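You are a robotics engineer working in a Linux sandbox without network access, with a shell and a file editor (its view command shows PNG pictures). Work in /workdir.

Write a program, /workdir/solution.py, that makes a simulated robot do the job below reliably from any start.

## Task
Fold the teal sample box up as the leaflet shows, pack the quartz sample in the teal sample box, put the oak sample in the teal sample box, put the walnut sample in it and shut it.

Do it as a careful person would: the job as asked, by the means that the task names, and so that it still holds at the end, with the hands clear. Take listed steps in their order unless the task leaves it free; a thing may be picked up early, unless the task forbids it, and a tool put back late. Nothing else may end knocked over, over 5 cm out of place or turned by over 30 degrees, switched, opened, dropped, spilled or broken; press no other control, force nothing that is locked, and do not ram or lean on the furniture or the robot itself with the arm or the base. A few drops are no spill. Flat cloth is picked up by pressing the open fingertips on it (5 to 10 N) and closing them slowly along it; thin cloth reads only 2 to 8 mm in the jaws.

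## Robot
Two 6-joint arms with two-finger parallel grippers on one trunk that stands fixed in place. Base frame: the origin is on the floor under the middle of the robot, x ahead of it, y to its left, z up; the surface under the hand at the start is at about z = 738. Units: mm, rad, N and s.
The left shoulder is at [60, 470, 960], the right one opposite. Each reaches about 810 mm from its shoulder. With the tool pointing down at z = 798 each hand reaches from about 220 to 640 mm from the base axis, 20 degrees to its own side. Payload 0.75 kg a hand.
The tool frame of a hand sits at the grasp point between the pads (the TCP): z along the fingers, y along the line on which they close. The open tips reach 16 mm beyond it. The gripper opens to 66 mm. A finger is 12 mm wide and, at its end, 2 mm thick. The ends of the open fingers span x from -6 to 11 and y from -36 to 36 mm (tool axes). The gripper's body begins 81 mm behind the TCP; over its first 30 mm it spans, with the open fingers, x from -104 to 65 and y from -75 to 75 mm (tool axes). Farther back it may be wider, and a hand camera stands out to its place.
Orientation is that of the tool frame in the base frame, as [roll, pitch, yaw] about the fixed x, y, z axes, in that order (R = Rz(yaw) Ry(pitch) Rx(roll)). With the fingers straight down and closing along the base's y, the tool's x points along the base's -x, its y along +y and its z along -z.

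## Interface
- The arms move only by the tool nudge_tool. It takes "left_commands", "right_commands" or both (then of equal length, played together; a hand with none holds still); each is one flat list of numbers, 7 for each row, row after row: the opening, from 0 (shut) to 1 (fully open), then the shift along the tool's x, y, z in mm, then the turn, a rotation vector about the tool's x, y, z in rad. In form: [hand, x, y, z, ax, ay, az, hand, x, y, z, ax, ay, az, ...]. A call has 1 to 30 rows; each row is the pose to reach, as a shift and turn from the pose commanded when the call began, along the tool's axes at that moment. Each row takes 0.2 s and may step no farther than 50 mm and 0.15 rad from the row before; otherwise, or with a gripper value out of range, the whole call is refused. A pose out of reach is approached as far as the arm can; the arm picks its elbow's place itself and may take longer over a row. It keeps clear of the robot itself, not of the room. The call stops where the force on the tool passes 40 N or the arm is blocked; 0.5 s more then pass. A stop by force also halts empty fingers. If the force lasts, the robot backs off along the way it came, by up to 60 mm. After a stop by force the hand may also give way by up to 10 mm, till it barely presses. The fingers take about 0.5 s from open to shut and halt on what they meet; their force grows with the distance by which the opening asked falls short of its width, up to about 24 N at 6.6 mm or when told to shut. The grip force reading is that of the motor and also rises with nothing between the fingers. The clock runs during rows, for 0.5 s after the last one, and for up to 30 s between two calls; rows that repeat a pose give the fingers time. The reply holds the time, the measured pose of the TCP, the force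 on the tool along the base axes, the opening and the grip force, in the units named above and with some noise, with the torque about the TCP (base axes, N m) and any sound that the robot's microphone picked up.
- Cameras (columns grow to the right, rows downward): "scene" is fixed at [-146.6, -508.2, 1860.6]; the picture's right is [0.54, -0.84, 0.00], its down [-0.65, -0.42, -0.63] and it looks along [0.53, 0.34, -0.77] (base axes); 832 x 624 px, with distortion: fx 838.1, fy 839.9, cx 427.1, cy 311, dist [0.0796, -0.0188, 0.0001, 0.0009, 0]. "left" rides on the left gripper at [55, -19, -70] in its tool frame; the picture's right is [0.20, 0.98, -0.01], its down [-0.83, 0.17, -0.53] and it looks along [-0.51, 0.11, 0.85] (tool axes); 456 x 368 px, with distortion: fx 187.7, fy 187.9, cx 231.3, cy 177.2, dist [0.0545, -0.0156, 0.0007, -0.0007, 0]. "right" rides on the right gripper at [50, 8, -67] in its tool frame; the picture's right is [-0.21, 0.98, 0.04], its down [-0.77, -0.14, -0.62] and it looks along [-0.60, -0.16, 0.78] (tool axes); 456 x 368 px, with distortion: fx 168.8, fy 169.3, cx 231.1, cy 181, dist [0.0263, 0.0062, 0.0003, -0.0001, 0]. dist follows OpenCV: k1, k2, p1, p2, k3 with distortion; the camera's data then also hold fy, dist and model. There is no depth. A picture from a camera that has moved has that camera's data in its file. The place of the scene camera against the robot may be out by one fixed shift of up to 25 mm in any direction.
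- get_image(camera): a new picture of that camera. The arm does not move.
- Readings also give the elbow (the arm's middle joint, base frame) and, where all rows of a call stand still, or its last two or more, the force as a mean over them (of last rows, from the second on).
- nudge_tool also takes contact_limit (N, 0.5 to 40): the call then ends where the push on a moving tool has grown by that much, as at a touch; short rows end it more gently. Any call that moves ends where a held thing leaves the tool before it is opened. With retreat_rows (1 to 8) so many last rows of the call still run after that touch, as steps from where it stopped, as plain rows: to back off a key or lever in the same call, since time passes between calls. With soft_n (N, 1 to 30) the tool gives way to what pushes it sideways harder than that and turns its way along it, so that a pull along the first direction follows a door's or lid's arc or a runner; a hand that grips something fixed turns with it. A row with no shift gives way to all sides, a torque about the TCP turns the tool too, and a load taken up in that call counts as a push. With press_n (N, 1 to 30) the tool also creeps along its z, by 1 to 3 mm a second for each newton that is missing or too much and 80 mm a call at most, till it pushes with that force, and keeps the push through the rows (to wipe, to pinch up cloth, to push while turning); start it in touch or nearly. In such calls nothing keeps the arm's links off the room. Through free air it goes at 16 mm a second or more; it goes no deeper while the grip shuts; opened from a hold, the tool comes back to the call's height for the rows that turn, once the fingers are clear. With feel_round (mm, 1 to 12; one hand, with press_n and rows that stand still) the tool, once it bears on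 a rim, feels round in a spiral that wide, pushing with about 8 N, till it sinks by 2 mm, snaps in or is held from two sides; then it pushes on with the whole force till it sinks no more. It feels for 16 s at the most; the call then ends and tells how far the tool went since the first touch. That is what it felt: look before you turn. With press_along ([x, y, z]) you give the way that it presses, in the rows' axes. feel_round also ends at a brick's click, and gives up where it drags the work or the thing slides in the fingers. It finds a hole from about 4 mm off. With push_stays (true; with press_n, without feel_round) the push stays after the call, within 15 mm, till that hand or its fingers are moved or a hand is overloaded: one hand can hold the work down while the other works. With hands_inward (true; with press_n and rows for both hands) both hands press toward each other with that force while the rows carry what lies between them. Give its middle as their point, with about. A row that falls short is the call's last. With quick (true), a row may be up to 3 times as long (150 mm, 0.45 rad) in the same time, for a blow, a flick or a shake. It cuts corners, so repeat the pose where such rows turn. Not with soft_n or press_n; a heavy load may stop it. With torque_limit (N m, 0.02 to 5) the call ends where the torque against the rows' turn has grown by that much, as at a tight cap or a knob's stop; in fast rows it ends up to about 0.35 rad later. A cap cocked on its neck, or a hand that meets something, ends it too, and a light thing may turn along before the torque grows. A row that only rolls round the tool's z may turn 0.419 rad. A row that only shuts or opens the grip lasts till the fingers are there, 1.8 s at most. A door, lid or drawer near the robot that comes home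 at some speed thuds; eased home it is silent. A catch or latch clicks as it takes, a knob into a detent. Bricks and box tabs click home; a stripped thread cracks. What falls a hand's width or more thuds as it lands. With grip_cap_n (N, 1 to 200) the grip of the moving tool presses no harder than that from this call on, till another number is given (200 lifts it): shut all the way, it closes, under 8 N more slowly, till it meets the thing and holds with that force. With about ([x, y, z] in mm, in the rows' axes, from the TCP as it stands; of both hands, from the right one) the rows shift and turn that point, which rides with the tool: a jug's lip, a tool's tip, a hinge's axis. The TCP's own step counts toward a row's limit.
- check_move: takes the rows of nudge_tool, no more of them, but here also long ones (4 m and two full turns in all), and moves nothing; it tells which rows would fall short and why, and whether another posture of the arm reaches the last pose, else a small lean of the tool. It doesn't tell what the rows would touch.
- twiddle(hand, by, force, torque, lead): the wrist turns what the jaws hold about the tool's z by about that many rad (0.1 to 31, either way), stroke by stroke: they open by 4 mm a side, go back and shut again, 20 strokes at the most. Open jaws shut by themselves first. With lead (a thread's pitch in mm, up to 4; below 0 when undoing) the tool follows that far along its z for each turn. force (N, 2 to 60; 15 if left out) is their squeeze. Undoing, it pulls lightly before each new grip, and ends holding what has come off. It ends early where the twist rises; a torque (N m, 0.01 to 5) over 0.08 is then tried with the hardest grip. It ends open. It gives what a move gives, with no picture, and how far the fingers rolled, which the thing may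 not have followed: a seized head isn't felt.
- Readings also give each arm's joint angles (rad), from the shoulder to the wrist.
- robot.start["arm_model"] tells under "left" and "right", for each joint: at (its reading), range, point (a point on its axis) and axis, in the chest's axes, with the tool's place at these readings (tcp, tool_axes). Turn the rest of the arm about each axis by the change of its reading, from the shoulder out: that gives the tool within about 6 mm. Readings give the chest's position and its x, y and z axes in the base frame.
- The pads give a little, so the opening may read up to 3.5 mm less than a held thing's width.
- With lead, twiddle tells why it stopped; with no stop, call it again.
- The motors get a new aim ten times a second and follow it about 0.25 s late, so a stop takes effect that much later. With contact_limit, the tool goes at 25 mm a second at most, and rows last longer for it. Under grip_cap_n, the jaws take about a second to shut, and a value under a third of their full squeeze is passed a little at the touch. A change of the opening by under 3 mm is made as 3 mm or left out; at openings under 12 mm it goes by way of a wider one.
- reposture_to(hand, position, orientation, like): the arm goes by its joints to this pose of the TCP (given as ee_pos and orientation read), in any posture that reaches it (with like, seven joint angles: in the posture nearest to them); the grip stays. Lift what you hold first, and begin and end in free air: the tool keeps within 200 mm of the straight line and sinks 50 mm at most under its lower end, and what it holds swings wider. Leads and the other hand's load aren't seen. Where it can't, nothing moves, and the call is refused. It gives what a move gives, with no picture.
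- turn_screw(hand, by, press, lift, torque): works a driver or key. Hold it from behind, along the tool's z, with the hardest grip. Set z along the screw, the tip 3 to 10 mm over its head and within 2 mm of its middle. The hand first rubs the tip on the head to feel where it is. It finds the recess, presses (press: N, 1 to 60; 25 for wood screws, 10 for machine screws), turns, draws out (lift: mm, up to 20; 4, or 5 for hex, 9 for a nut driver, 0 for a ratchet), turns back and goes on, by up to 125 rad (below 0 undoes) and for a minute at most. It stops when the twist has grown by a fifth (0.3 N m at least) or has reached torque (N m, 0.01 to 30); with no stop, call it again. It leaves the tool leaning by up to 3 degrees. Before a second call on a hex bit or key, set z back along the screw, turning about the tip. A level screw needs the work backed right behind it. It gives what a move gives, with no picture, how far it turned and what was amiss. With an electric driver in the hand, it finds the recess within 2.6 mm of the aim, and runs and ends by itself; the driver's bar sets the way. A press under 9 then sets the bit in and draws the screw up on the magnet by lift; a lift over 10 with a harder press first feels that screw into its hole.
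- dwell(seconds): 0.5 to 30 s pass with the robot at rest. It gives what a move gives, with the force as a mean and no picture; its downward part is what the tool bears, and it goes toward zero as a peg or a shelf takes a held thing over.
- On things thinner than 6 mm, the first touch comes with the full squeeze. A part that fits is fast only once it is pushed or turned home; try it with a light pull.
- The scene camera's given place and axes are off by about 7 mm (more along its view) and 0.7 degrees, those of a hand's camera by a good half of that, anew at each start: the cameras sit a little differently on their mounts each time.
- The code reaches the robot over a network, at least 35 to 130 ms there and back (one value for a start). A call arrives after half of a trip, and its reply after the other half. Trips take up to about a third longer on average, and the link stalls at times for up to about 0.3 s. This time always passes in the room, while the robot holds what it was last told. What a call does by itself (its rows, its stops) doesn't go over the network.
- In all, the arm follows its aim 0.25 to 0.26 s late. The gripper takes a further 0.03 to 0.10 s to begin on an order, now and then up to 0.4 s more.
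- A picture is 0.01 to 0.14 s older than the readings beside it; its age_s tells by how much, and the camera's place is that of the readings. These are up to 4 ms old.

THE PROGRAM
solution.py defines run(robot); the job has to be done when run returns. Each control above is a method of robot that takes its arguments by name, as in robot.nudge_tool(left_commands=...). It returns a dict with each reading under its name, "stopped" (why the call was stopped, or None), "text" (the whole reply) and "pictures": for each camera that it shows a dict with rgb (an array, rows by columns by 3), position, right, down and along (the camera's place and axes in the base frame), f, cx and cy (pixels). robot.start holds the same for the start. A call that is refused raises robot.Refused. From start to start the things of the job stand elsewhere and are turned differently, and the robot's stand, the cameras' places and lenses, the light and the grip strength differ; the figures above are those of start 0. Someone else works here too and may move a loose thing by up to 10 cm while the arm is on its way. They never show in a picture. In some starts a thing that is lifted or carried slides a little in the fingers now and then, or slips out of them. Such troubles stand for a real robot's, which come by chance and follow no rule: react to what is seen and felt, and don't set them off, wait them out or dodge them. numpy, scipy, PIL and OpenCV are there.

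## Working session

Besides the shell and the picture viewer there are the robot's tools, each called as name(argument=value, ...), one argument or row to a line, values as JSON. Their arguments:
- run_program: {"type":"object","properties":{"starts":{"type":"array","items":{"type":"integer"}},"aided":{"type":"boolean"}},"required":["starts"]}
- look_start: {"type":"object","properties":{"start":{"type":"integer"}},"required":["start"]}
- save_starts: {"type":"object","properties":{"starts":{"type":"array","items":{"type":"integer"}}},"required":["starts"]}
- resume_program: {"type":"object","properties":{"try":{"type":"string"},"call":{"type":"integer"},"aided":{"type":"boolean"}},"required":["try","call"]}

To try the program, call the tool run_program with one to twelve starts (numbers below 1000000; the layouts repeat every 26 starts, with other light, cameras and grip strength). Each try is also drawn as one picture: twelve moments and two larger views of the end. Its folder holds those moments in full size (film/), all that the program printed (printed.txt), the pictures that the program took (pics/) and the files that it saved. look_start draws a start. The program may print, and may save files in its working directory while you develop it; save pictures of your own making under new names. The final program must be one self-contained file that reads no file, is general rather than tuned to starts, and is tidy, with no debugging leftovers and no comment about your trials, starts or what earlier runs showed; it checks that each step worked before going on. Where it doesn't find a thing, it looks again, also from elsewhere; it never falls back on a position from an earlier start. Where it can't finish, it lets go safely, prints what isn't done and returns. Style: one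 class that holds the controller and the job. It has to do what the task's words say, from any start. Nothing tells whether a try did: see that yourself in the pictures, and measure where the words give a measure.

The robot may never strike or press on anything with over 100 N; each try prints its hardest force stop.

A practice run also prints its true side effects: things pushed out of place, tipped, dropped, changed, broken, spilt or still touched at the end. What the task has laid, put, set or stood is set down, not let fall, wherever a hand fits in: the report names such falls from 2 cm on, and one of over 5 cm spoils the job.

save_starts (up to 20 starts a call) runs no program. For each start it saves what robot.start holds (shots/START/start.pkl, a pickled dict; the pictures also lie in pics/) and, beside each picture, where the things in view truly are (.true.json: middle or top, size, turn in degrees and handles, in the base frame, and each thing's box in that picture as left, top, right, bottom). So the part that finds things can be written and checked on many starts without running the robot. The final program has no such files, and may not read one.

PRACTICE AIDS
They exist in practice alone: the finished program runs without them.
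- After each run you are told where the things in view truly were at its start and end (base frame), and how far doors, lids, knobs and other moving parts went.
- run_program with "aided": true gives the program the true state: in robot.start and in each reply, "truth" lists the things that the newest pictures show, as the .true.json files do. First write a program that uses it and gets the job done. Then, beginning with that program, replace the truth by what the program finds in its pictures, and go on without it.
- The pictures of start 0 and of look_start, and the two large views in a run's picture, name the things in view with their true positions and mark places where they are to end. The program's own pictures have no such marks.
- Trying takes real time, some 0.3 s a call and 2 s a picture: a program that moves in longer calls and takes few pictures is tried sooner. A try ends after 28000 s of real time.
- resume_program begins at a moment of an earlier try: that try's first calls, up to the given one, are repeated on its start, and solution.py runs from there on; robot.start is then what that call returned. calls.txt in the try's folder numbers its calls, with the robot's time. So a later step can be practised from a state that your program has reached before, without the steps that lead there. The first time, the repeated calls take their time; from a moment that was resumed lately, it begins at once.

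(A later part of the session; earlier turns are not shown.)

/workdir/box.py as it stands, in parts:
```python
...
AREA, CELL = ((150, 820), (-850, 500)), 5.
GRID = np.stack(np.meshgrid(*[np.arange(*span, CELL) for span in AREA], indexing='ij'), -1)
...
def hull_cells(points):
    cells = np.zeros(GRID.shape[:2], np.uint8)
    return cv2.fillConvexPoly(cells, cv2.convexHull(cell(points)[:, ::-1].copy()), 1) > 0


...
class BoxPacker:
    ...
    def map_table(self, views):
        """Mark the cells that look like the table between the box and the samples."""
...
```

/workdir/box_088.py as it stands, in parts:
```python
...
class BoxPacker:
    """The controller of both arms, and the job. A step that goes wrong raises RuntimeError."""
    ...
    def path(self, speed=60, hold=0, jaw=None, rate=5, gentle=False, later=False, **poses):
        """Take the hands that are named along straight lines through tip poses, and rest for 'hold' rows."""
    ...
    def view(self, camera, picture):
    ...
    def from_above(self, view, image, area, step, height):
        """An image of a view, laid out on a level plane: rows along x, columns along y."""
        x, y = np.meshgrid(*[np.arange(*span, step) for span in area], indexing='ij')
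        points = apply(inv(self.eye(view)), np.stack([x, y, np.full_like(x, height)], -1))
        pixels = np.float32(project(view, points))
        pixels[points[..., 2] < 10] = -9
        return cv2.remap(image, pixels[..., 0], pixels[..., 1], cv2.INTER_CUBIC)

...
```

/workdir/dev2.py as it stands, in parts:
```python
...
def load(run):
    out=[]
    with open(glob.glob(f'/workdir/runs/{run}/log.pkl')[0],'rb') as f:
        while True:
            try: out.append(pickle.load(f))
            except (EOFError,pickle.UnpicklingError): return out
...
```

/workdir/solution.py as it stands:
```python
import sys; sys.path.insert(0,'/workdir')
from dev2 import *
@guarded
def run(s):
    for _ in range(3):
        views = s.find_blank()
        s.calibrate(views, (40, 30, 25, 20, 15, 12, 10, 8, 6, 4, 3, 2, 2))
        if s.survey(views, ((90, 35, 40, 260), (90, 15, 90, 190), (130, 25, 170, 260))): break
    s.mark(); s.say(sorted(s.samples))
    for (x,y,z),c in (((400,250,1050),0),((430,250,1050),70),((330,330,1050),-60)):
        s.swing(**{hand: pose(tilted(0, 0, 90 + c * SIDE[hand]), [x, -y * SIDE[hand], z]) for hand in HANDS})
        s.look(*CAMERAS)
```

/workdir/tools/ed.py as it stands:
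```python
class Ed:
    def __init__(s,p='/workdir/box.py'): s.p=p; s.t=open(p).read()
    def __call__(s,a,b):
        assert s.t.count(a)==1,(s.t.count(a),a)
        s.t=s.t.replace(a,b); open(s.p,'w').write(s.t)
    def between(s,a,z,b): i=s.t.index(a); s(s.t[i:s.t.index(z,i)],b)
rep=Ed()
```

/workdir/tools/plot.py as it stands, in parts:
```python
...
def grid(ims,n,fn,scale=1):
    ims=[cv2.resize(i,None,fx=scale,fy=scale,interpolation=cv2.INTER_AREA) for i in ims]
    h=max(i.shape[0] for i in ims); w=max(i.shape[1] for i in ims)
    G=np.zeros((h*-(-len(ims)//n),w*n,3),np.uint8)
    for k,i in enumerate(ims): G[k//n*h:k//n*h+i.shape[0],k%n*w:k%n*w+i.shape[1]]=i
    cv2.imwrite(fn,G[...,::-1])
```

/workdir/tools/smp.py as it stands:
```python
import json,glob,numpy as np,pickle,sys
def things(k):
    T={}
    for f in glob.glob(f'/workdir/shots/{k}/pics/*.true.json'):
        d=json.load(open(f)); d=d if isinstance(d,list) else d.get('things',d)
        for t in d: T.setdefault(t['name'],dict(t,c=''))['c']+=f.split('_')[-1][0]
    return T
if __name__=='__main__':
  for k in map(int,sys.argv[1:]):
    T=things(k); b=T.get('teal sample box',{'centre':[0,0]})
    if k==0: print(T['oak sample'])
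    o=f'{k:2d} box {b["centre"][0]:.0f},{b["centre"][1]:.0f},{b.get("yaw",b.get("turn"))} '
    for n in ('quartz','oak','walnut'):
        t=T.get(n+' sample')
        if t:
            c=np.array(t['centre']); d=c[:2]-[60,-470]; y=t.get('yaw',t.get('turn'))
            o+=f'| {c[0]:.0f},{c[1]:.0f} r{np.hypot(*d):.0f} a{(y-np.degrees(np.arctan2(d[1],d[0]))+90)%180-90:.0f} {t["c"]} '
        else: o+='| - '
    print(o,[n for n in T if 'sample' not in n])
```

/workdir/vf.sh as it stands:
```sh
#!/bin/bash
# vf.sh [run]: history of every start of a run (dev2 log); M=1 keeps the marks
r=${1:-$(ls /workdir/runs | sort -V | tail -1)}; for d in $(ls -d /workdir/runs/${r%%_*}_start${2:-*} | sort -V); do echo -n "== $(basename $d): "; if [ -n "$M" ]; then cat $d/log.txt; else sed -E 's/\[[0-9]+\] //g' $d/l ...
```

run_program(
  starts=[211,217,246,225,271,250,100],
  aided=true,
)

```text
start 211: the program ran to its end; ended at 46 s after 29 calls; force stops 0; side effects: none; picture: runs/094_start211/film.png
truly, at the start (base frame, mm): teal sample box middle [401.0, 602.0, 740.0], turned 39.0 degrees; quartz sample middle [670.0, 270.0, 748.0], turned -120.0 degrees; teal sample box inside top [400.0, 603.0, 741.0], turned 39.0 degrees; oak sample middle [559.0, 392.0, 748.0], turned -116.0 degrees; walnut sample middle [540.0, 60.0, 748.0], turned 64.0 degrees; teal sample box left front ear middle [388.0, 433.0, 740.0], turned to -0.0 degrees (shut 90.0, open 0.0); teal sample box left side middle [310.0, 528.0, 740.0], turned to 0.0 degrees (shut 90.0, open 0.0); teal sample box front wall middle [478.0, 507.0, 740.0], turned to -0.0 degrees (shut 90.0, open 0.0); teal sample box wall top middle [497.0, 485.0, 740.0], turned to -0.0 degrees (shut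 90.0, open 0.0); teal sample box inner wall middle [515.0, 463.0, 740.0], turned to 0.0 degrees (shut 90.0, open 0.0); teal sample box left back ear middle [233.0, 622.0, 740.0], turned to 0.0 degrees (shut 90.0, open 0.0)
truly, at the end (base frame, mm): teal sample box middle [401.0, 602.0, 740.0], turned 39.0 degrees; quartz sample middle [670.0, 270.0, 748.0], turned -120.0 degrees; teal sample box inside top [400.0, 603.0, 741.0], turned 39.0 degrees; oak sample middle [559.0, 392.0, 748.0], turned -116.0 degrees; walnut sample middle [540.0, 60.0, 748.0], turned 64.0 degrees; teal sample box left front ear middle [388.0, 433.0, 740.0], turned to -0.0 degrees (shut 90.0, open 0.0); teal sample box left side middle [310.0, 528.0, 740.0], turned to 0.0 degrees (shut 90.0, open 0.0); teal sample box wall top middle [497.0, 485.0, 740.0], turned to -0.0 degrees (shut 90.0, open 0.0); teal sample box inner wall middle [515.0, 463.0, 740.0], turned to 0.0 degrees (shut 90.0, open 0.0); teal sample box front wall middle [478.0, 507.0, 740.0], turned to -0.0 degrees (shut 90.0, open 0.0); teal sample box left back ear middle [233.0, 622.0, 740.0], turned to 0.0 degrees (shut 90.0, open 0.0)
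truly, parts that move: teal sample box left front ear turns from 90 (shut) to 0 (open) degrees: -0 at the start, -0 to -0 on the way, -0 at the end; teal sample box left side turns from 90 (shut) to 0 (open) degrees: 0 at the start, 0 to 0 on the way, 0 at the end; teal sample box front wall turns from 90 (shut) to 0 (open) degrees: -0 at the start, -0 to -0 on the way, -0 at the end; teal sample box wall top turns from 90 (shut) to 0 (open) degrees: -0 at the start, -0 to -0 on the way, -0 at the end; teal sample box inner wall turns from 90 (shut) to 0 (open) degrees: 0 at the start, 0 to 0 on the way, 0 at the end; teal sample box left back ear turns from 90 (shut) to 0 (open) degrees: 0 at the start, 0 to 0 on the way, 0 at the end; teal sample box right back ear turns from 90 (shut) to 0 (open) degrees: 0 at the start, 0 to 0 on the way, 0 at the end; teal sample box back wall turns from 90 (shut) to 0 (open) degrees: -0 at the start, -0 to -0 on the way, -0 at the end

start 217: the program ran to its end; ended at 35 s after 27 calls; force stops 0; side effects: none; picture: runs/094_start217/film.png
truly, at the start (base frame, mm): teal sample box middle [308.0, 167.0, 751.0], turned 36.0 degrees; quartz sample middle [620.0, 169.0, 760.0], turned -53.0 degrees; teal sample box inside top [307.0, 169.0, 753.0], turned 36.0 degrees; oak sample middle [551.0, 63.0, 760.0], turned 109.0 degrees; walnut sample middle [479.0, -87.0, 760.0], turned -51.0 degrees; teal sample box left front ear middle [285.0, -1.0, 751.0], turned to -0.0 degrees (shut 90.0, open 0.0); teal sample box inner wall middle [413.0, 22.0, 751.0], turned to 0.0 degrees (shut 90.0, open 0.0); teal sample box wall top middle [396.0, 45.0, 751.0], turned to -0.0 degrees (shut 90.0, open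 0.0); teal sample box front wall middle [379.0, 68.0, 751.0], turned to -0.0 degrees (shut 90.0, open 0.0); teal sample box right side middle [402.0, 236.0, 751.0], turned to 0.0 degrees (shut 90.0, open 0.0); teal sample box right back ear middle [331.0, 335.0, 751.0], turned to 0.0 degrees (shut 90.0, open 0.0); teal sample box left side middle [213.0, 98.0, 751.0], turned to 0.0 degrees (shut 90.0, open 0.0); teal sample box back wall middle [236.0, 266.0, 751.0], turned to -0.0 degrees (shut 90.0, open 0.0); teal sample box right front ear middle [474.0, 137.0, 751.0], turned to -0.0 degrees (shut 90.0, open 0.0); teal sample box right lid wing middle [252.0, 427.0, 751.0], turned to 0.0 degrees (shut 90.0, open 0.0); leaflet middle [628.0, 448.0, 882.0], turned -41.0 degrees
truly, at the end (base frame, mm): teal sample box middle [308.0, 167.0, 751.0], turned 36.0 degrees; quartz sample middle [620.0, 169.0, 760.0], turned -53.0 degrees; teal sample box inside top [307.0, 169.0, 753.0], turned 36.0 degrees; oak sample middle [551.0, 63.0, 760.0], turned 109.0 degrees; walnut sample middle [479.0, -87.0, 760.0], turned -51.0 degrees; teal sample box right back ear middle [331.0, 335.0, 751.0], turned to 0.0 degrees (shut 90.0, open 0.0); teal sample box right side middle [402.0, 236.0, 751.0], turned to 0.0 degrees (shut 90.0, open 0.0); teal sample box back wall middle [236.0, 266.0, 751.0], turned to -0.0 degrees (shut 90.0, open 0.0); teal sample box right lid wing middle [252.0, 427.0, 751.0], turned to 0.0 degrees (shut 90.0, open 0.0); teal sample box lid middle [167.0, 361.0, 751.0], turned to 0.0 degrees (shut 90.0, open 0.0); leaflet middle [628.0, 448.0, 882.0], turned -41.0 degrees; teal sample box left back ear middle [141.0, 197.0, 751.0], turned to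 0.0 degrees (shut 90.0, open 0.0); teal sample box right front ear middle [474.0, 137.0, 751.0], turned to -0.0 degrees (shut 90.0, open 0.0); teal sample box lid flap middle [101.0, 452.0, 751.0], turned to 0.0 degrees (shut 90.0, open 0.0); teal sample box left side middle [213.0, 98.0, 751.0], turned to 0.0 degrees (shut 90.0, open 0.0); teal sample box front wall middle [379.0, 68.0, 751.0], turned to -0.0 degrees (shut 90.0, open 0.0)
truly, parts that move: teal sample box left front ear turns from 90 (shut) to 0 (open) degrees: -0 at the start, -0 to -0 on the way, -0 at the end; teal sample box inner wall turns from 90 (shut) to 0 (open) degrees: 0 at the start, 0 to 0 on the way, 0 at the end; teal sample box wall top turns from 90 (shut) to 0 (open) degrees: -0 at the start, -0 to -0 on the way, -0 at the end; teal sample box front wall turns from 90 (shut) to 0 (open) degrees: -0 at the start, -0 to -0 on the way, -0 at the end; teal sample box right side turns from 90 (shut) to 0 (open) degrees: 0 at the start, 0 to 0 on the way, 0 at the end; teal sample box right back ear turns from 90 (shut) to 0 (open) degrees: 0 at the start, 0 to 0 on the way, 0 at the end; teal sample box left side turns from 90 (shut) to 0 (open) degrees: 0 at the start, 0 to 0 on the way, 0 at the end; teal sample box back wall turns from 90 (shut) to 0 (open) degrees: -0 at the start, -0 to -0 on the way, -0 at the end

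start 246: the program ran to its end; ended at 36 s after 27 calls; force stops 0; side effects: none; picture: runs/094_start246/film.png
truly, at the start (base frame, mm): teal sample box middle [396.0, 136.0, 743.0], turned 66.0 degrees; quartz sample middle [490.0, -142.0, 752.0], turned -112.0 degrees; teal sample box inside top [394.0, 136.0, 745.0], turned 66.0 degrees; oak sample middle [584.0, -248.0, 752.0], turned 124.0 degrees; walnut sample middle [643.0, -86.0, 752.0], turned 14.0 degrees; teal sample box left side middle [349.0, 29.0, 743.0], turned to 0.0 degrees (shut 90.0, open 0.0); teal sample box back wall middle [284.0, 185.0, 743.0], turned to -0.0 degrees (shut 90.0, open 0.0); teal sample box left back ear middle [237.0, 78.0, 743.0], turned to 0.0 degrees (shut 90.0, open 0.0); teal sample box left front ear middle [461.0, -21.0, 743.0], turned to -0.0 degrees (shut 90.0, open 0.0); teal sample box right side middle [443.0, 243.0, 743.0], turned to 0.0 degrees (shut 90.0, open 0.0); teal sample box front wall middle [508.0, 86.0, 743.0], turned to -0.0 degrees (shut 90.0, open 0.0); teal sample box right back ear middle [332.0, 292.0, 743.0], turned to 0.0 degrees (shut 90.0, open 0.0); teal sample box lid middle [177.0, 233.0, 743.0], turned to 0.0 degrees (shut 90.0, open 0.0); teal sample box wall top middle [534.0, 75.0, 743.0], turned to -0.0 degrees (shut 90.0, open 0.0); teal sample box left lid wing middle [131.0, 136.0, 743.0], turned to 0.0 degrees (shut 90.0, open 0.0); teal sample box inner wall middle [560.0, 63.0, 743.0], turned to 0.0 degrees (shut 90.0, open 0.0)
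truly, at the end (base frame, mm): teal sample box middle [396.0, 136.0, 743.0], turned 66.0 degrees; quartz sample middle [490.0, -142.0, 752.0], turned -112.0 degrees; teal sample box inside top [394.0, 136.0, 745.0], turned 66.0 degrees; oak sample middle [584.0, -248.0, 752.0], turned 124.0 degrees; walnut sample middle [643.0, -86.0, 752.0], turned 14.0 degrees; teal sample box right back ear middle [332.0, 292.0, 743.0], turned to 0.0 degrees (shut 90.0, open 0.0); teal sample box right lid wing middle [217.0, 332.0, 743.0], turned to 0.0 degrees (shut 90.0, open 0.0); teal sample box right side middle [443.0, 243.0, 743.0], turned to 0.0 degrees (shut 90.0, open 0.0); teal sample box back wall middle [284.0, 185.0, 743.0], turned to -0.0 degrees (shut 90.0, open 0.0); teal sample box lid middle [177.0, 233.0, 743.0], turned to 0.0 degrees (shut 90.0, open 0.0); teal sample box right front ear middle [555.0, 193.0, 743.0], turned to -0.0 degrees (shut 90.0, open 0.0); teal sample box left back ear middle [237.0, 78.0, 743.0], turned to 0.0 degrees (shut 90.0, open 0.0); leaflet middle [679.0, 259.0, 874.0], turned -64.0 degrees; teal sample box left lid wing middle [131.0, 136.0, 743.0], turned to 0.0 degrees (shut 90.0, open 0.0); teal sample box front wall middle [508.0, 86.0, 743.0], turned to -0.0 degrees (shut 90.0, open 0.0); teal sample box left side middle [349.0, 29.0, 743.0], turned to 0.0 degrees (shut 90.0, open 0.0)
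truly, parts that move: teal sample box left side turns from 90 (shut) to 0 (open) degrees: 0 at the start, 0 to 0 on the way, 0 at the end; teal sample box back wall turns from 90 (shut) to 0 (open) degrees: -0 at the start, -0 to -0 on the way, -0 at the end; teal sample box left back ear turns from 90 (shut) to 0 (open) degrees: 0 at the start, 0 to 0 on the way, 0 at the end; teal sample box left front ear turns from 90 (shut) to 0 (open) degrees: -0 at the start, -0 to -0 on the way, -0 at the end; teal sample box right side turns from 90 (shut) to 0 (open) degrees: 0 at the start, 0 to 0 on the way, 0 at the end; teal sample box front wall turns from 90 (shut) to 0 (open) degrees: -0 at the start, -0 to -0 on the way, -0 at the end; teal sample box right back ear turns from 90 (shut) to 0 (open) degrees: 0 at the start, 0 to 0 on the way, 0 at the end; teal sample box lid turns from 90 (shut) to 0 (open) degrees: 0 at the start, 0 to 0 on the way, 0 at the end

start 225: the program ran to its end; ended at 38 s after 27 calls; force stops 0; side effects: none; picture: runs/094_start225/film.png
truly, at the start (base frame, mm): teal sample box middle [284.0, 141.0, 750.0], turned 55.0 degrees; quartz sample middle [485.0, -58.0, 759.0], turned 101.0 degrees; teal sample box inside top [282.0, 142.0, 752.0], turned 55.0 degrees; oak sample middle [376.0, -108.0, 759.0], turned 75.0 degrees; walnut sample middle [609.0, 87.0, 759.0], turned -149.0 degrees; teal sample box right side middle [351.0, 237.0, 750.0], turned to 0.0 degrees (shut 90.0, open 0.0); teal sample box left front ear middle [316.0, -25.0, 750.0], turned to -0.0 degrees (shut 90.0, open 0.0); teal sample box right front ear middle [451.0, 166.0, 750.0], turned to -0.0 degrees (shut 90.0, open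 0.0); teal sample box front wall middle [384.0, 71.0, 750.0], turned to -0.0 degrees (shut 90.0, open 0.0); teal sample box wall top middle [407.0, 54.0, 750.0], turned to -0.0 degrees (shut 90.0, open 0.0); teal sample box right back ear middle [252.0, 307.0, 750.0], turned to 0.0 degrees (shut 90.0, open 0.0); teal sample box inner wall middle [430.0, 38.0, 750.0], turned to 0.0 degrees (shut 90.0, open 0.0); teal sample box back wall middle [184.0, 212.0, 750.0], turned to -0.0 degrees (shut 90.0, open 0.0); teal sample box left side middle [216.0, 46.0, 750.0], turned to 0.0 degrees (shut 90.0, open 0.0); leaflet middle [656.0, 317.0, 881.0], turned -53.0 degrees; teal sample box right lid wing middle [147.0, 369.0, 750.0], turned to 0.0 degrees (shut 90.0, open 0.0)
truly, at the end (base frame, mm): teal sample box middle [284.0, 141.0, 750.0], turned 55.0 degrees; quartz sample middle [485.0, -58.0, 759.0], turned 101.0 degrees; teal sample box inside top [282.0, 142.0, 752.0], turned 55.0 degrees; oak sample middle [376.0, -108.0, 759.0], turned 75.0 degrees; walnut sample middle [609.0, 87.0, 759.0], turned -149.0 degrees; teal sample box right back ear middle [252.0, 307.0, 750.0], turned to 0.0 degrees (shut 90.0, open 0.0); teal sample box right side middle [351.0, 237.0, 750.0], turned to 0.0 degrees (shut 90.0, open 0.0); teal sample box right lid wing middle [147.0, 369.0, 750.0], turned to 0.0 degrees (shut 90.0, open 0.0); teal sample box back wall middle [184.0, 212.0, 750.0], turned to -0.0 degrees (shut 90.0, open 0.0); teal sample box right front ear middle [451.0, 166.0, 750.0], turned to -0.0 degrees (shut 90.0, open 0.0); teal sample box lid middle [88.0, 279.0, 750.0], turned to 0.0 degrees (shut 90.0, open 0.0); leaflet middle [656.0, 317.0, 881.0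], turned -53.0 degrees; teal sample box front wall middle [384.0, 71.0, 750.0], turned to -0.0 degrees (shut 90.0, open 0.0); teal sample box wall top middle [407.0, 54.0, 750.0], turned to -0.0 degrees (shut 90.0, open 0.0); teal sample box left front ear middle [316.0, -25.0, 750.0], turned to -0.0 degrees (shut 90.0, open 0.0); teal sample box left side middle [216.0, 46.0, 750.0], turned to 0.0 degrees (shut 90.0, open 0.0)
truly, parts that move: teal sample box right side turns from 90 (shut) to 0 (open) degrees: 0 at the start, 0 to 0 on the way, 0 at the end; teal sample box left front ear turns from 90 (shut) to 0 (open) degrees: -0 at the start, -0 to -0 on the way, -0 at the end; teal sample box right front ear turns from 90 (shut) to 0 (open) degrees: -0 at the start, -0 to -0 on the way, -0 at the end; teal sample box front wall turns from 90 (shut) to 0 (open) degrees: -0 at the start, -0 to -0 on the way, -0 at the end; teal sample box wall top turns from 90 (shut) to 0 (open) degrees: -0 at the start, -0 to -0 on the way, -0 at the end; teal sample box right back ear turns from 90 (shut) to 0 (open) degrees: 0 at the start, 0 to 0 on the way, 0 at the end; teal sample box inner wall turns from 90 (shut) to 0 (open) degrees: 0 at the start, 0 to 0 on the way, 0 at the end; teal sample box back wall turns from 90 (shut) to 0 (open) degrees: -0 at the start, -0 to -0 on the way, -0 at the end

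start 271: the program ran to its end; ended at 36 s after 27 calls; force stops 0; side effects: none; picture: runs/094_start271/film.png
truly, at the start (base frame, mm): teal sample box middle [407.0, 274.0, 735.0], turned 7.0 degrees; quartz sample middle [484.0, 23.0, 743.0], turned 35.0 degrees; teal sample box inside top [407.0, 276.0, 736.0], turned 7.0 degrees; oak sample middle [391.0, -136.0, 743.0], turned -1.0 degrees; walnut sample middle [328.0, -30.0, 743.0], turned 46.0 degrees; teal sample box back wall middle [392.0, 396.0, 735.0], turned to -0.0 degrees (shut 90.0, open 0.0); teal sample box left back ear middle [276.0, 381.0, 735.0], turned to 0.0 degrees (shut 90.0, open 0.0); teal sample box left side middle [291.0, 260.0, 735.0], turned to 0.0 degrees (shut 90.0, open 0.0); teal sample box inner wall middle [429.0, 96.0, 735.0], turned to 0.0 degrees (shut 90.0, open 0.0); teal sample box right back ear middle [509.0, 410.0, 735.0], turned to 0.0 degrees (shut 90.0, open 0.0); teal sample box right side middle [524.0, 289.0, 735.0], turned to 0.0 degrees (shut 90.0, open 0.0); teal sample box wall top middle [426.0, 124.0, 735.0], turned to -0.0 degrees (shut 90.0, open 0.0); teal sample box left front ear middle [306.0, 138.0, 735.0], turned to -0.0 degrees (shut 90.0, open 0.0); teal sample box lid middle [378.0, 512.0, 735.0], turned to 0.0 degrees (shut 90.0, open 0.0); teal sample box front wall middle [422.0, 153.0, 735.0], turned to -0.0 degrees (shut 90.0, open 0.0); teal sample box left lid wing middle [271.0, 502.0, 735.0], turned to 0.0 degrees (shut 90.0, open 0.0)
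truly, at the end (base frame, mm): teal sample box middle [407.0, 274.0, 735.0], turned 7.0 degrees; quartz sample middle [484.0, 23.0, 743.0], turned 35.0 degrees; teal sample box inside top [407.0, 276.0, 736.0], turned 7.0 degrees; oak sample middle [391.0, -136.0, 743.0], turned -1.0 degrees; walnut sample middle [328.0, -30.0, 743.0], turned 46.0 degrees; teal sample box left back ear middle [276.0, 381.0, 735.0], turned to 0.0 degrees (shut 90.0, open 0.0); teal sample box left side middle [291.0, 260.0, 735.0], turned to 0.0 degrees (shut 90.0, open 0.0); teal sample box back wall middle [392.0, 396.0, 735.0], turned to -0.0 degrees (shut 90.0, open 0.0); teal sample box left lid wing middle [271.0, 502.0, 735.0], turned to 0.0 degrees (shut 90.0, open 0.0); teal sample box lid middle [378.0, 512.0, 735.0], turned to 0.0 degrees (shut 90.0, open 0.0); teal sample box right back ear middle [509.0, 410.0, 735.0], turned to 0.0 degrees (shut 90.0, open 0.0); teal sample box left front ear middle [306.0, 138.0, 735.0], turned to -0.0 degrees (shut 90.0, open 0.0); teal sample box right side middle [524.0, 289.0, 735.0], turned to 0.0 degrees (shut 90.0, open 0.0); teal sample box front wall middle [422.0, 153.0, 735.0], turned to -0.0 degrees (shut 90.0, open 0.0); teal sample box wall top middle [426.0, 124.0, 735.0], turned to -0.0 degrees (shut 90.0, open 0.0); teal sample box right lid wing middle [484.0, 528.0, 735.0], turned to 0.0 degrees (shut 90.0, open 0.0)
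truly, parts that move: teal sample box back wall turns from 90 (shut) to 0 (open) degrees: -0 at the start, -0 to -0 on the way, -0 at the end; teal sample box left back ear turns from 90 (shut) to 0 (open) degrees: 0 at the start, 0 to 0 on the way, 0 at the end; teal sample box left side turns from 90 (shut) to 0 (open) degrees: 0 at the start, 0 to 0 on the way, 0 at the end; teal sample box inner wall turns from 90 (shut) to 0 (open) degrees: 0 at the start, 0 to 0 on the way, 0 at the end; teal sample box right back ear turns from 90 (shut) to 0 (open) degrees: 0 at the start, 0 to 0 on the way, 0 at the end; teal sample box right side turns from 90 (shut) to 0 (open) degrees: 0 at the start, 0 to 0 on the way, 0 at the end; teal sample box wall top turns from 90 (shut) to 0 (open) degrees: -0 at the start, -0 to -0 on the way, -0 at the end; teal sample box left front ear turns from 90 (shut) to 0 (open) degrees: -0 at the start, -0 to -0 on the way, -0 at the end

start 250: the program ran to its end; ended at 36 s after 27 calls; force stops 0; side effects: none; picture: runs/094_start250/film.png
truly, at the start (base frame, mm): teal sample box middle [426.0, 281.0, 732.0], turned 7.0 degrees; quartz sample middle [464.0, -142.0, 740.0], turned 2.0 degrees; teal sample box inside top [426.0, 283.0, 733.0], turned 7.0 degrees; oak sample middle [519.0, 18.0, 740.0], turned -125.0 degrees; walnut sample middle [389.0, 0.0, 740.0], turned 20.0 degrees; teal sample box back wall middle [411.0, 403.0, 732.0], turned to -0.0 degrees (shut 90.0, open 0.0); teal sample box left side middle [310.0, 266.0, 732.0], turned to 0.0 degrees (shut 90.0, open 0.0); teal sample box left back ear middle [295.0, 387.0, 732.0], turned to 0.0 degrees (shut 90.0, open 0.0); teal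 sample box right side middle [543.0, 296.0, 732.0], turned to 0.0 degrees (shut 90.0, open 0.0); teal sample box right back ear middle [527.0, 417.0, 732.0], turned to 0.0 degrees (shut 90.0, open 0.0); teal sample box front wall middle [442.0, 160.0, 732.0], turned to -0.0 degrees (shut 90.0, open 0.0); teal sample box left front ear middle [326.0, 145.0, 732.0], turned to -0.0 degrees (shut 90.0, open 0.0); teal sample box lid middle [396.0, 519.0, 732.0], turned to 0.0 degrees (shut 90.0, open 0.0); teal sample box wall top middle [446.0, 131.0, 732.0], turned to -0.0 degrees (shut 90.0, open 0.0); teal sample box left lid wing middle [289.0, 508.0, 732.0], turned to 0.0 degrees (shut 90.0, open 0.0); teal sample box right front ear middle [558.0, 175.0, 732.0], turned to -0.0 degrees (shut 90.0, open 0.0)
truly, at the end (base frame, mm): teal sample box middle [426.0, 281.0, 732.0], turned 7.0 degrees; quartz sample middle [464.0, -142.0, 740.0], turned 2.0 degrees; teal sample box inside top [426.0, 283.0, 733.0], turned 7.0 degrees; oak sample middle [519.0, 18.0, 740.0], turned -125.0 degrees; walnut sample middle [389.0, 0.0, 740.0], turned 20.0 degrees; teal sample box left back ear middle [295.0, 387.0, 732.0], turned to 0.0 degrees (shut 90.0, open 0.0); teal sample box left side middle [310.0, 266.0, 732.0], turned to 0.0 degrees (shut 90.0, open 0.0); teal sample box back wall middle [411.0, 403.0, 732.0], turned to -0.0 degrees (shut 90.0, open 0.0); teal sample box left lid wing middle [289.0, 508.0, 732.0], turned to 0.0 degrees (shut 90.0, open 0.0); teal sample box left front ear middle [326.0, 145.0, 732.0], turned to -0.0 degrees (shut 90.0, open 0.0); teal sample box lid middle [396.0, 519.0, 732.0], turned to 0.0 degrees (shut 90.0, open 0.0); teal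 sample box front wall middle [442.0, 160.0, 732.0], turned to -0.0 degrees (shut 90.0, open 0.0); teal sample box right back ear middle [527.0, 417.0, 732.0], turned to 0.0 degrees (shut 90.0, open 0.0); teal sample box right side middle [543.0, 296.0, 732.0], turned to 0.0 degrees (shut 90.0, open 0.0); teal sample box wall top middle [446.0, 131.0, 732.0], turned to -0.0 degrees (shut 90.0, open 0.0); teal sample box inner wall middle [449.0, 103.0, 732.0], turned to 0.0 degrees (shut 90.0, open 0.0)
truly, parts that move: teal sample box back wall turns from 90 (shut) to 0 (open) degrees: -0 at the start, -0 to -0 on the way, -0 at the end; teal sample box left side turns from 90 (shut) to 0 (open) degrees: 0 at the start, 0 to 0 on the way, 0 at the end; teal sample box left back ear turns from 90 (shut) to 0 (open) degrees: 0 at the start, 0 to 0 on the way, 0 at the end; teal sample box right side turns from 90 (shut) to 0 (open) degrees: 0 at the start, 0 to 0 on the way, 0 at the end; teal sample box right back ear turns from 90 (shut) to 0 (open) degrees: 0 at the start, 0 to 0 on the way, 0 at the end; teal sample box front wall turns from 90 (shut) to 0 (open) degrees: -0 at the start, -0 to -0 on the way, -0 at the end; teal sample box left front ear turns from 90 (shut) to 0 (open) degrees: -0 at the start, -0 to -0 on the way, -0 at the end; teal sample box lid turns from 90 (shut) to 0 (open) degrees: 0 at the start, 0 to 0 on the way, 0 at the end

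start 100: the program ran to its end; ended at 37 s after 27 calls; force stops 0; side effects: none; picture: runs/094_start100/film.png
truly, at the start (base frame, mm): teal sample box middle [444.0, 312.0, 733.0], turned -4.0 degrees; quartz sample middle [367.0, 25.0, 742.0], turned -141.0 degrees; teal sample box inside top [444.0, 313.0, 735.0], turned -4.0 degrees; oak sample middle [366.0, -91.0, 742.0], turned 101.0 degrees; walnut sample middle [471.0, 60.0, 742.0], turned 168.0 degrees; teal sample box left side middle [327.0, 319.0, 733.0], turned to 0.0 degrees (shut 90.0, open 0.0); teal sample box inner wall middle [433.0, 132.0, 733.0], turned to 0.0 degrees (shut 90.0, open 0.0); teal sample box wall top middle [435.0, 161.0, 733.0], turned to -0.0 degrees (shut 90.0, open 0.0); teal sample box left back ear middle [335.0, 441.0, 733.0], turned to 0.0 degrees (shut 90.0, open 0.0); teal sample box left front ear middle [320.0, 197.0, 733.0], turned to -0.0 degrees (shut 90.0, open 0.0); teal sample box front wall middle [437.0, 190.0, 733.0], turned to -0.0 degrees (shut 90.0, open 0.0); teal sample box back wall middle [452.0, 434.0, 733.0], turned to -0.0 degrees (shut 90.0, open 0.0); teal sample box left lid wing middle [353.0, 561.0, 733.0], turned to 0.0 degrees (shut 90.0, open 0.0); teal sample box right side middle [561.0, 304.0, 733.0], turned to 0.0 degrees (shut 90.0, open 0.0); teal sample box right front ear middle [553.0, 182.0, 733.0], turned to -0.0 degrees (shut 90.0, open 0.0); teal sample box lid middle [460.0, 550.0, 733.0], turned to 0.0 degrees (shut 90.0, open 0.0)
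truly, at the end (base frame, mm): teal sample box middle [444.0, 312.0, 733.0], turned -4.0 degrees; quartz sample middle [367.0, 25.0, 742.0], turned -141.0 degrees; teal sample box inside top [444.0, 313.0, 735.0], turned -4.0 degrees; oak sample middle [366.0, -91.0, 742.0], turned 101.0 degrees; walnut sample middle [471.0, 60.0, 742.0], turned 168.0 degrees; teal sample box left side middle [327.0, 319.0, 733.0], turned to 0.0 degrees (shut 90.0, open 0.0); teal sample box left back ear middle [335.0, 441.0, 733.0], turned to 0.0 degrees (shut 90.0, open 0.0); teal sample box left front ear middle [320.0, 197.0, 733.0], turned to -0.0 degrees (shut 90.0, open 0.0); teal sample box back wall middle [452.0, 434.0, 733.0], turned to -0.0 degrees (shut 90.0, open 0.0); teal sample box front wall middle [437.0, 190.0, 733.0], turned to -0.0 degrees (shut 90.0, open 0.0); teal sample box wall top middle [435.0, 161.0, 733.0], turned to -0.0 degrees (shut 90.0, open 0.0); teal sample box left lid wing middle [353.0, 561.0, 733.0], turned to 0.0 degrees (shut 90.0, open 0.0); teal sample box inner wall middle [433.0, 132.0, 733.0], turned to 0.0 degrees (shut 90.0, open 0.0); teal sample box right side middle [561.0, 304.0, 733.0], turned to 0.0 degrees (shut 90.0, open 0.0); teal sample box lid middle [460.0, 550.0, 733.0], turned to 0.0 degrees (shut 90.0, open 0.0); teal sample box right back ear middle [569.0, 426.0, 733.0], turned to 0.0 degrees (shut 90.0, open 0.0)
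truly, parts that move: teal sample box left side turns from 90 (shut) to 0 (open) degrees: 0 at the start, 0 to 0 on the way, 0 at the end; teal sample box inner wall turns from 90 (shut) to 0 (open) degrees: 0 at the start, 0 to 0 on the way, 0 at the end; teal sample box wall top turns from 90 (shut) to 0 (open) degrees: -0 at the start, -0 to -0 on the way, -0 at the end; teal sample box left back ear turns from 90 (shut) to 0 (open) degrees: 0 at the start, 0 to 0 on the way, 0 at the end; teal sample box left front ear turns from 90 (shut) to 0 (open) degrees: -0 at the start, -0 to -0 on the way, -0 at the end; teal sample box front wall turns from 90 (shut) to 0 (open) degrees: -0 at the start, -0 to -0 on the way, -0 at the end; teal sample box back wall turns from 90 (shut) to 0 (open) degrees: -0 at the start, -0 to -0 on the way, -0 at the end; teal sample box left lid wing turns from 90 (shut) to 0 (open) degrees: 0 at the start, 0 to 0 on the way, 0 at the end
```

```bash
cd /workdir; ./vf.sh
```

```text
== 094_start100: cal1.00 cal0.99 ['oak', 'quartz', 'walnut'] END 27 
== 094_start211: cal0.94 cal0.95 ['walnut'] END 29 
== 094_start217: cal1.00 cal0.98 ['oak', 'walnut'] END 27 
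== 094_start225: cal0.93 cal0.95 ['oak', 'quartz', 'walnut'] END 27 
== 094_start246: cal0.99 cal0.96 ['oak', 'quartz', 'walnut'] END 27 
== 094_start250: cal1.00 cal1.00 ['oak', 'quartz', 'walnut'] END 27 
== 094_start271: cal0.96 cal0.91 ['oak', 'quartz', 'walnut'] END 27 
```

```bash
cd /workdir; cp box_088.py solution.py; cd tools; cat plot.py | head -30; cat > tv.py <<'EOF'
# tv.py run_start..: calibrated top views of the first survey
import sys; sys.path.insert(0,'/workdir')
from dev2 import *
from plot import grid
def first(run,extra=False):
    L=load(run)
    class R: start=L[0]['r']
    s=BoxPacker(R); P=[e for e in L if e['kind']=='pic']
    mv=next(e for e in L if e['kind']=='move' and e['state']['samples'])
    s.__dict__.update(mv['state']); V=[]
    for e in P:
        if e['n']<mv['n'] or extra: s.last=e['last']; V.append(s.view(e['cam'],e['r']['pictures'][e['cam']]))
        if len(V)>24: break
    return s,V,L
def draw(s,v,res=5,A=((100,900),(-650,750))):
    im=s.from_above(v,v['rgb'],A,res,s.box[2,3]-1.5); im=(255*(im/255)**.7).astype(np.uint8); f=lambda x,y:(int((y-A[1][0])/res),int((x-A[0][0])/res))
    cv2.rectangle(im,f(420-143,-207),f(420+143,373),(255,0,255),1)
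    for x in range(200,900,100):
        for y in range(-600,800,100): cv2.circle(im,f(x,y),1,(255,0,0) if y and x!=500 else (0,0,255),-1)
    return np.ascontiguousarray(im[::-1,::-1])
if __name__=='__main__':
    ims=[]
    for r in sys.argv[1:]:
        s,V,L=first(r,True); V=V[-18:]; ims+=[draw(s,V[i],4.5) for i in (0,1,2,9,10)]
    grid(ims,5,'/workdir/pics/a.png',1)
EOF
python3 tv.py 094_start217 094_start246 094_start225 094_start100 094_start271 094_start250
```

```text
import numpy as np,cv2
def plots(rows,fn,w=1200,h=130):
    out=[]
    for name,series in rows:
        im=np.full((h,w,3),255,np.uint8); lo=min(np.nanmin(s) for s in series); hi=max(np.nanmax(s) for s in series)+1e-9
        Y=lambda v:int(h-5-(v-lo)/(hi-lo)*(h-10))
        if lo<0<hi: cv2.line(im,(0,Y(0)),(w,Y(0)),(200,200,200))
        for s,c in zip(series,[(255,0,0),(0,0,255),(0,160,0),(0,0,0),(200,0,200)]):
            cv2.polylines(im,[np.int32([[i*w/len(s),Y(v)] for i,v in enumerate(s)])],False,c,1,cv2.LINE_AA)
        cv2.putText(im,f'{name} {lo:.1f}..{hi:.1f}',(3,12),0,.45,(0,0,0)); im[-1]=0; out.append(im)
    cv2.imwrite(fn,np.vstack(out))
def grid(ims,n,fn,scale=1):
    ims=[cv2.resize(i,None,fx=scale,fy=scale,interpolation=cv2.INTER_AREA) for i in ims]
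    h=max(i.shape[0] for i in ims); w=max(i.shape[1] for i in ims)
    G=np.zeros((h*-(-len(ims)//n),w*n,3),np.uint8)
    for k,i in enumerate(ims): G[k//n*h:k//n*h+i.shape[0],k%n*w:k%n*w+i.shape[1]]=i
    cv2.imwrite(fn,G[...,::-1])
```

View /workdir/pics/a.png

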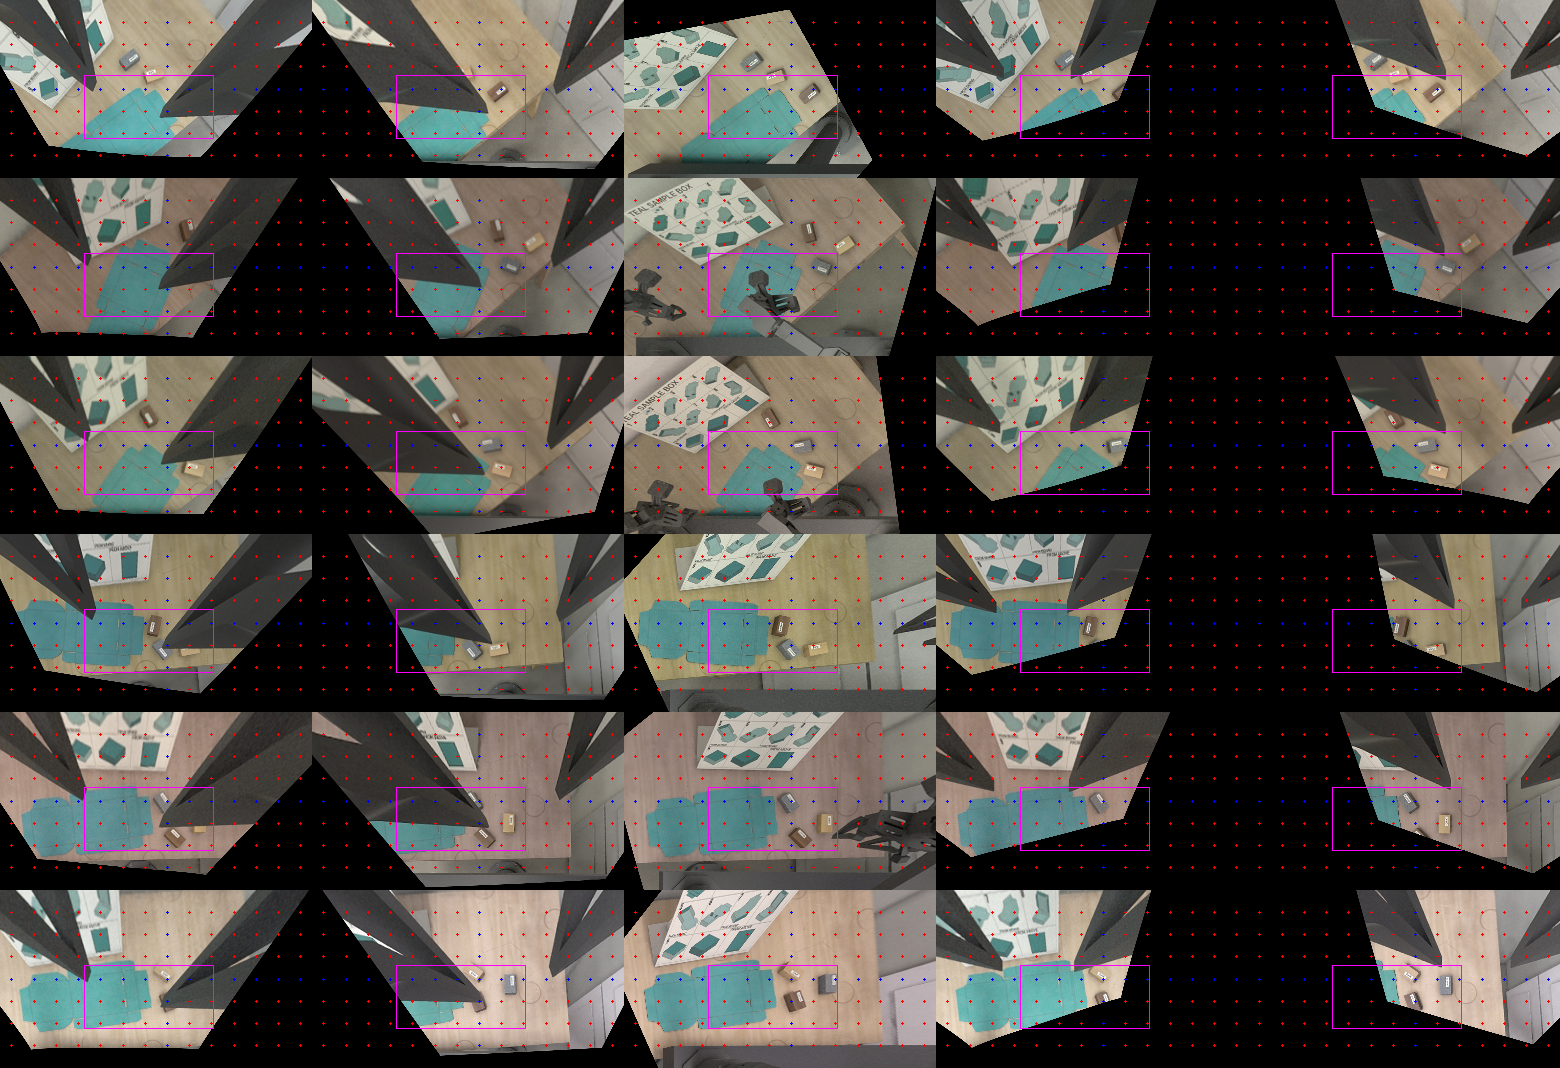

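```bash
cd /workdir/tools; python3 - <<'EOF'
from smp import *
import os
ks=sorted(int(k) for k in os.listdir('/workdir/shots') if k.isdigit())
L=[(k,things(k).get('leaflet')) for k in ks]; print(sum(l is not None for k,l in L),len(L)); print(next(l for k,l in L if l))
EOF
ls -d ../runs/08[4-7]* | xargs -n1 basename | tr '\n' ' '; python3 - <<'EOF'
import sys; sys.path.insert(0,'/workdir/tools')
from tv import *
L=load('094_start225'); print([t for e in L for t in e.get('r',{}).get('truth',[]) if t['name']=='leaflet'][:1])
EOF
```

```text
3 146
{'name': 'leaflet', 'centre': [628.0, 448.0, 882.0], 'size': [420.0, 193.0, 265.0], 'yaw': -41.0, 'tilt': 0, 'foot_top_z': [750.0, 1015.0], 'box': [582, -18, 865, 389], 'c': 'srl'}
084_start10 084_start2 084_start5 084_start7 084_start8 084_start9 085_start12 085_start13 085_start14 085_start23 085_start52 085_start9 086_start17 086_start21 086_start23 086_start3 086_start32 086_start4 087_start15 087_start20 087_start22 087_start24 087_start25 087_start44 [{'name': 'leaflet', 'centre': [656.0, 317.0, 881.0], 'size': [420.0, 193.0, 265.0], 'yaw': -53.0, 'tilt': 0, 'foot_top_z': [749.0, 1014.0]}]
```

```bash
cd /workdir/tools; cat > /tmp/e3.py <<'EOF'
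from ed import rep
rep("AREA, CELL = ((150, 820), (-850, 500)), 5.","AREA, CELL = ((100, 850), (-850, 750)), 5.")
EOF
PYTHONPATH=. python3 /tmp/e3.py; cat > tcache.py <<'EOF'
from tv import *
import os
C={}
for d in sorted(glob.glob('/workdir/runs/08[3-7]_*')+glob.glob('/workdir/runs/094_*')+[g for a in sys.argv[1:] for g in glob.glob(f'/workdir/runs/{a}*')]):
    k=int(d.split('start')[1])
    try: s,V,L=first(os.path.basename(d))
    except Exception as e: print(k,repr(e)[:50]); continue
    if 'fw' in s.fold: continue
    C[k]=dict(start=L[0]['r'],state={a:getattr(s,a) for a in('box','cal','samples','mount')},V=V[-9:])
pickle.dump(C,open('/tmp/first.pkl','wb')); print({k:len(c['V']) for k,c in C.items()})
EOF
python3 tcache.py; cat > tm.py <<'EOF'
from tv import *
C=pickle.load(open('/tmp/first.pkl','rb'))
def job(k,cls=BoxPacker,R=None):
    c=C[k]
    class R0: start=c['start']
    s=cls(R or R0); s.__dict__.update(pickle.loads(pickle.dumps(c['state']))); return s,c['V']
def show(s,V,k,layers=()):
    im=s.from_above(V[2],V[2]['rgb'],AREA,CELL,s.box[2,3]-1.5); im=(255*(im/255)**.7).astype(np.uint8)
    for m,c in layers: cv2.drawContours(im,cv2.findContours(np.uint8(m),cv2.RETR_LIST,cv2.CHAIN_APPROX_NONE)[0],-1,c,1)
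    im=np.ascontiguousarray(im[::-1,::-1]); cv2.putText(im,str(k),(3,18),0,.6,(255,255,0),2); return im
if __name__=='__main__':
    ims=[]
    for k in C:
        s,V=job(k); s.map_table(V); ims.append(show(s,V,k,[(hull_cells(GRID[s.table]),(0,0,255)),(s.table,(255,0,0))]))
    grid(ims,5,'/workdir/pics/a.png',1)
EOF
python3 tm.py
```

```text
18 KeyError('left')
{10: 9, 2: 9, 5: 9, 7: 9, 8: 9, 9: 9, 12: 9, 13: 9, 14: 9, 23: 9, 52: 9, 17: 9, 21: 9, 3: 9, 32: 9, 4: 9, 15: 9, 20: 9, 22: 9, 24: 9, 25: 9, 44: 9, 100: 9, 211: 9, 217: 9, 225: 9, 246: 9, 250: 9, 271: 9}
```

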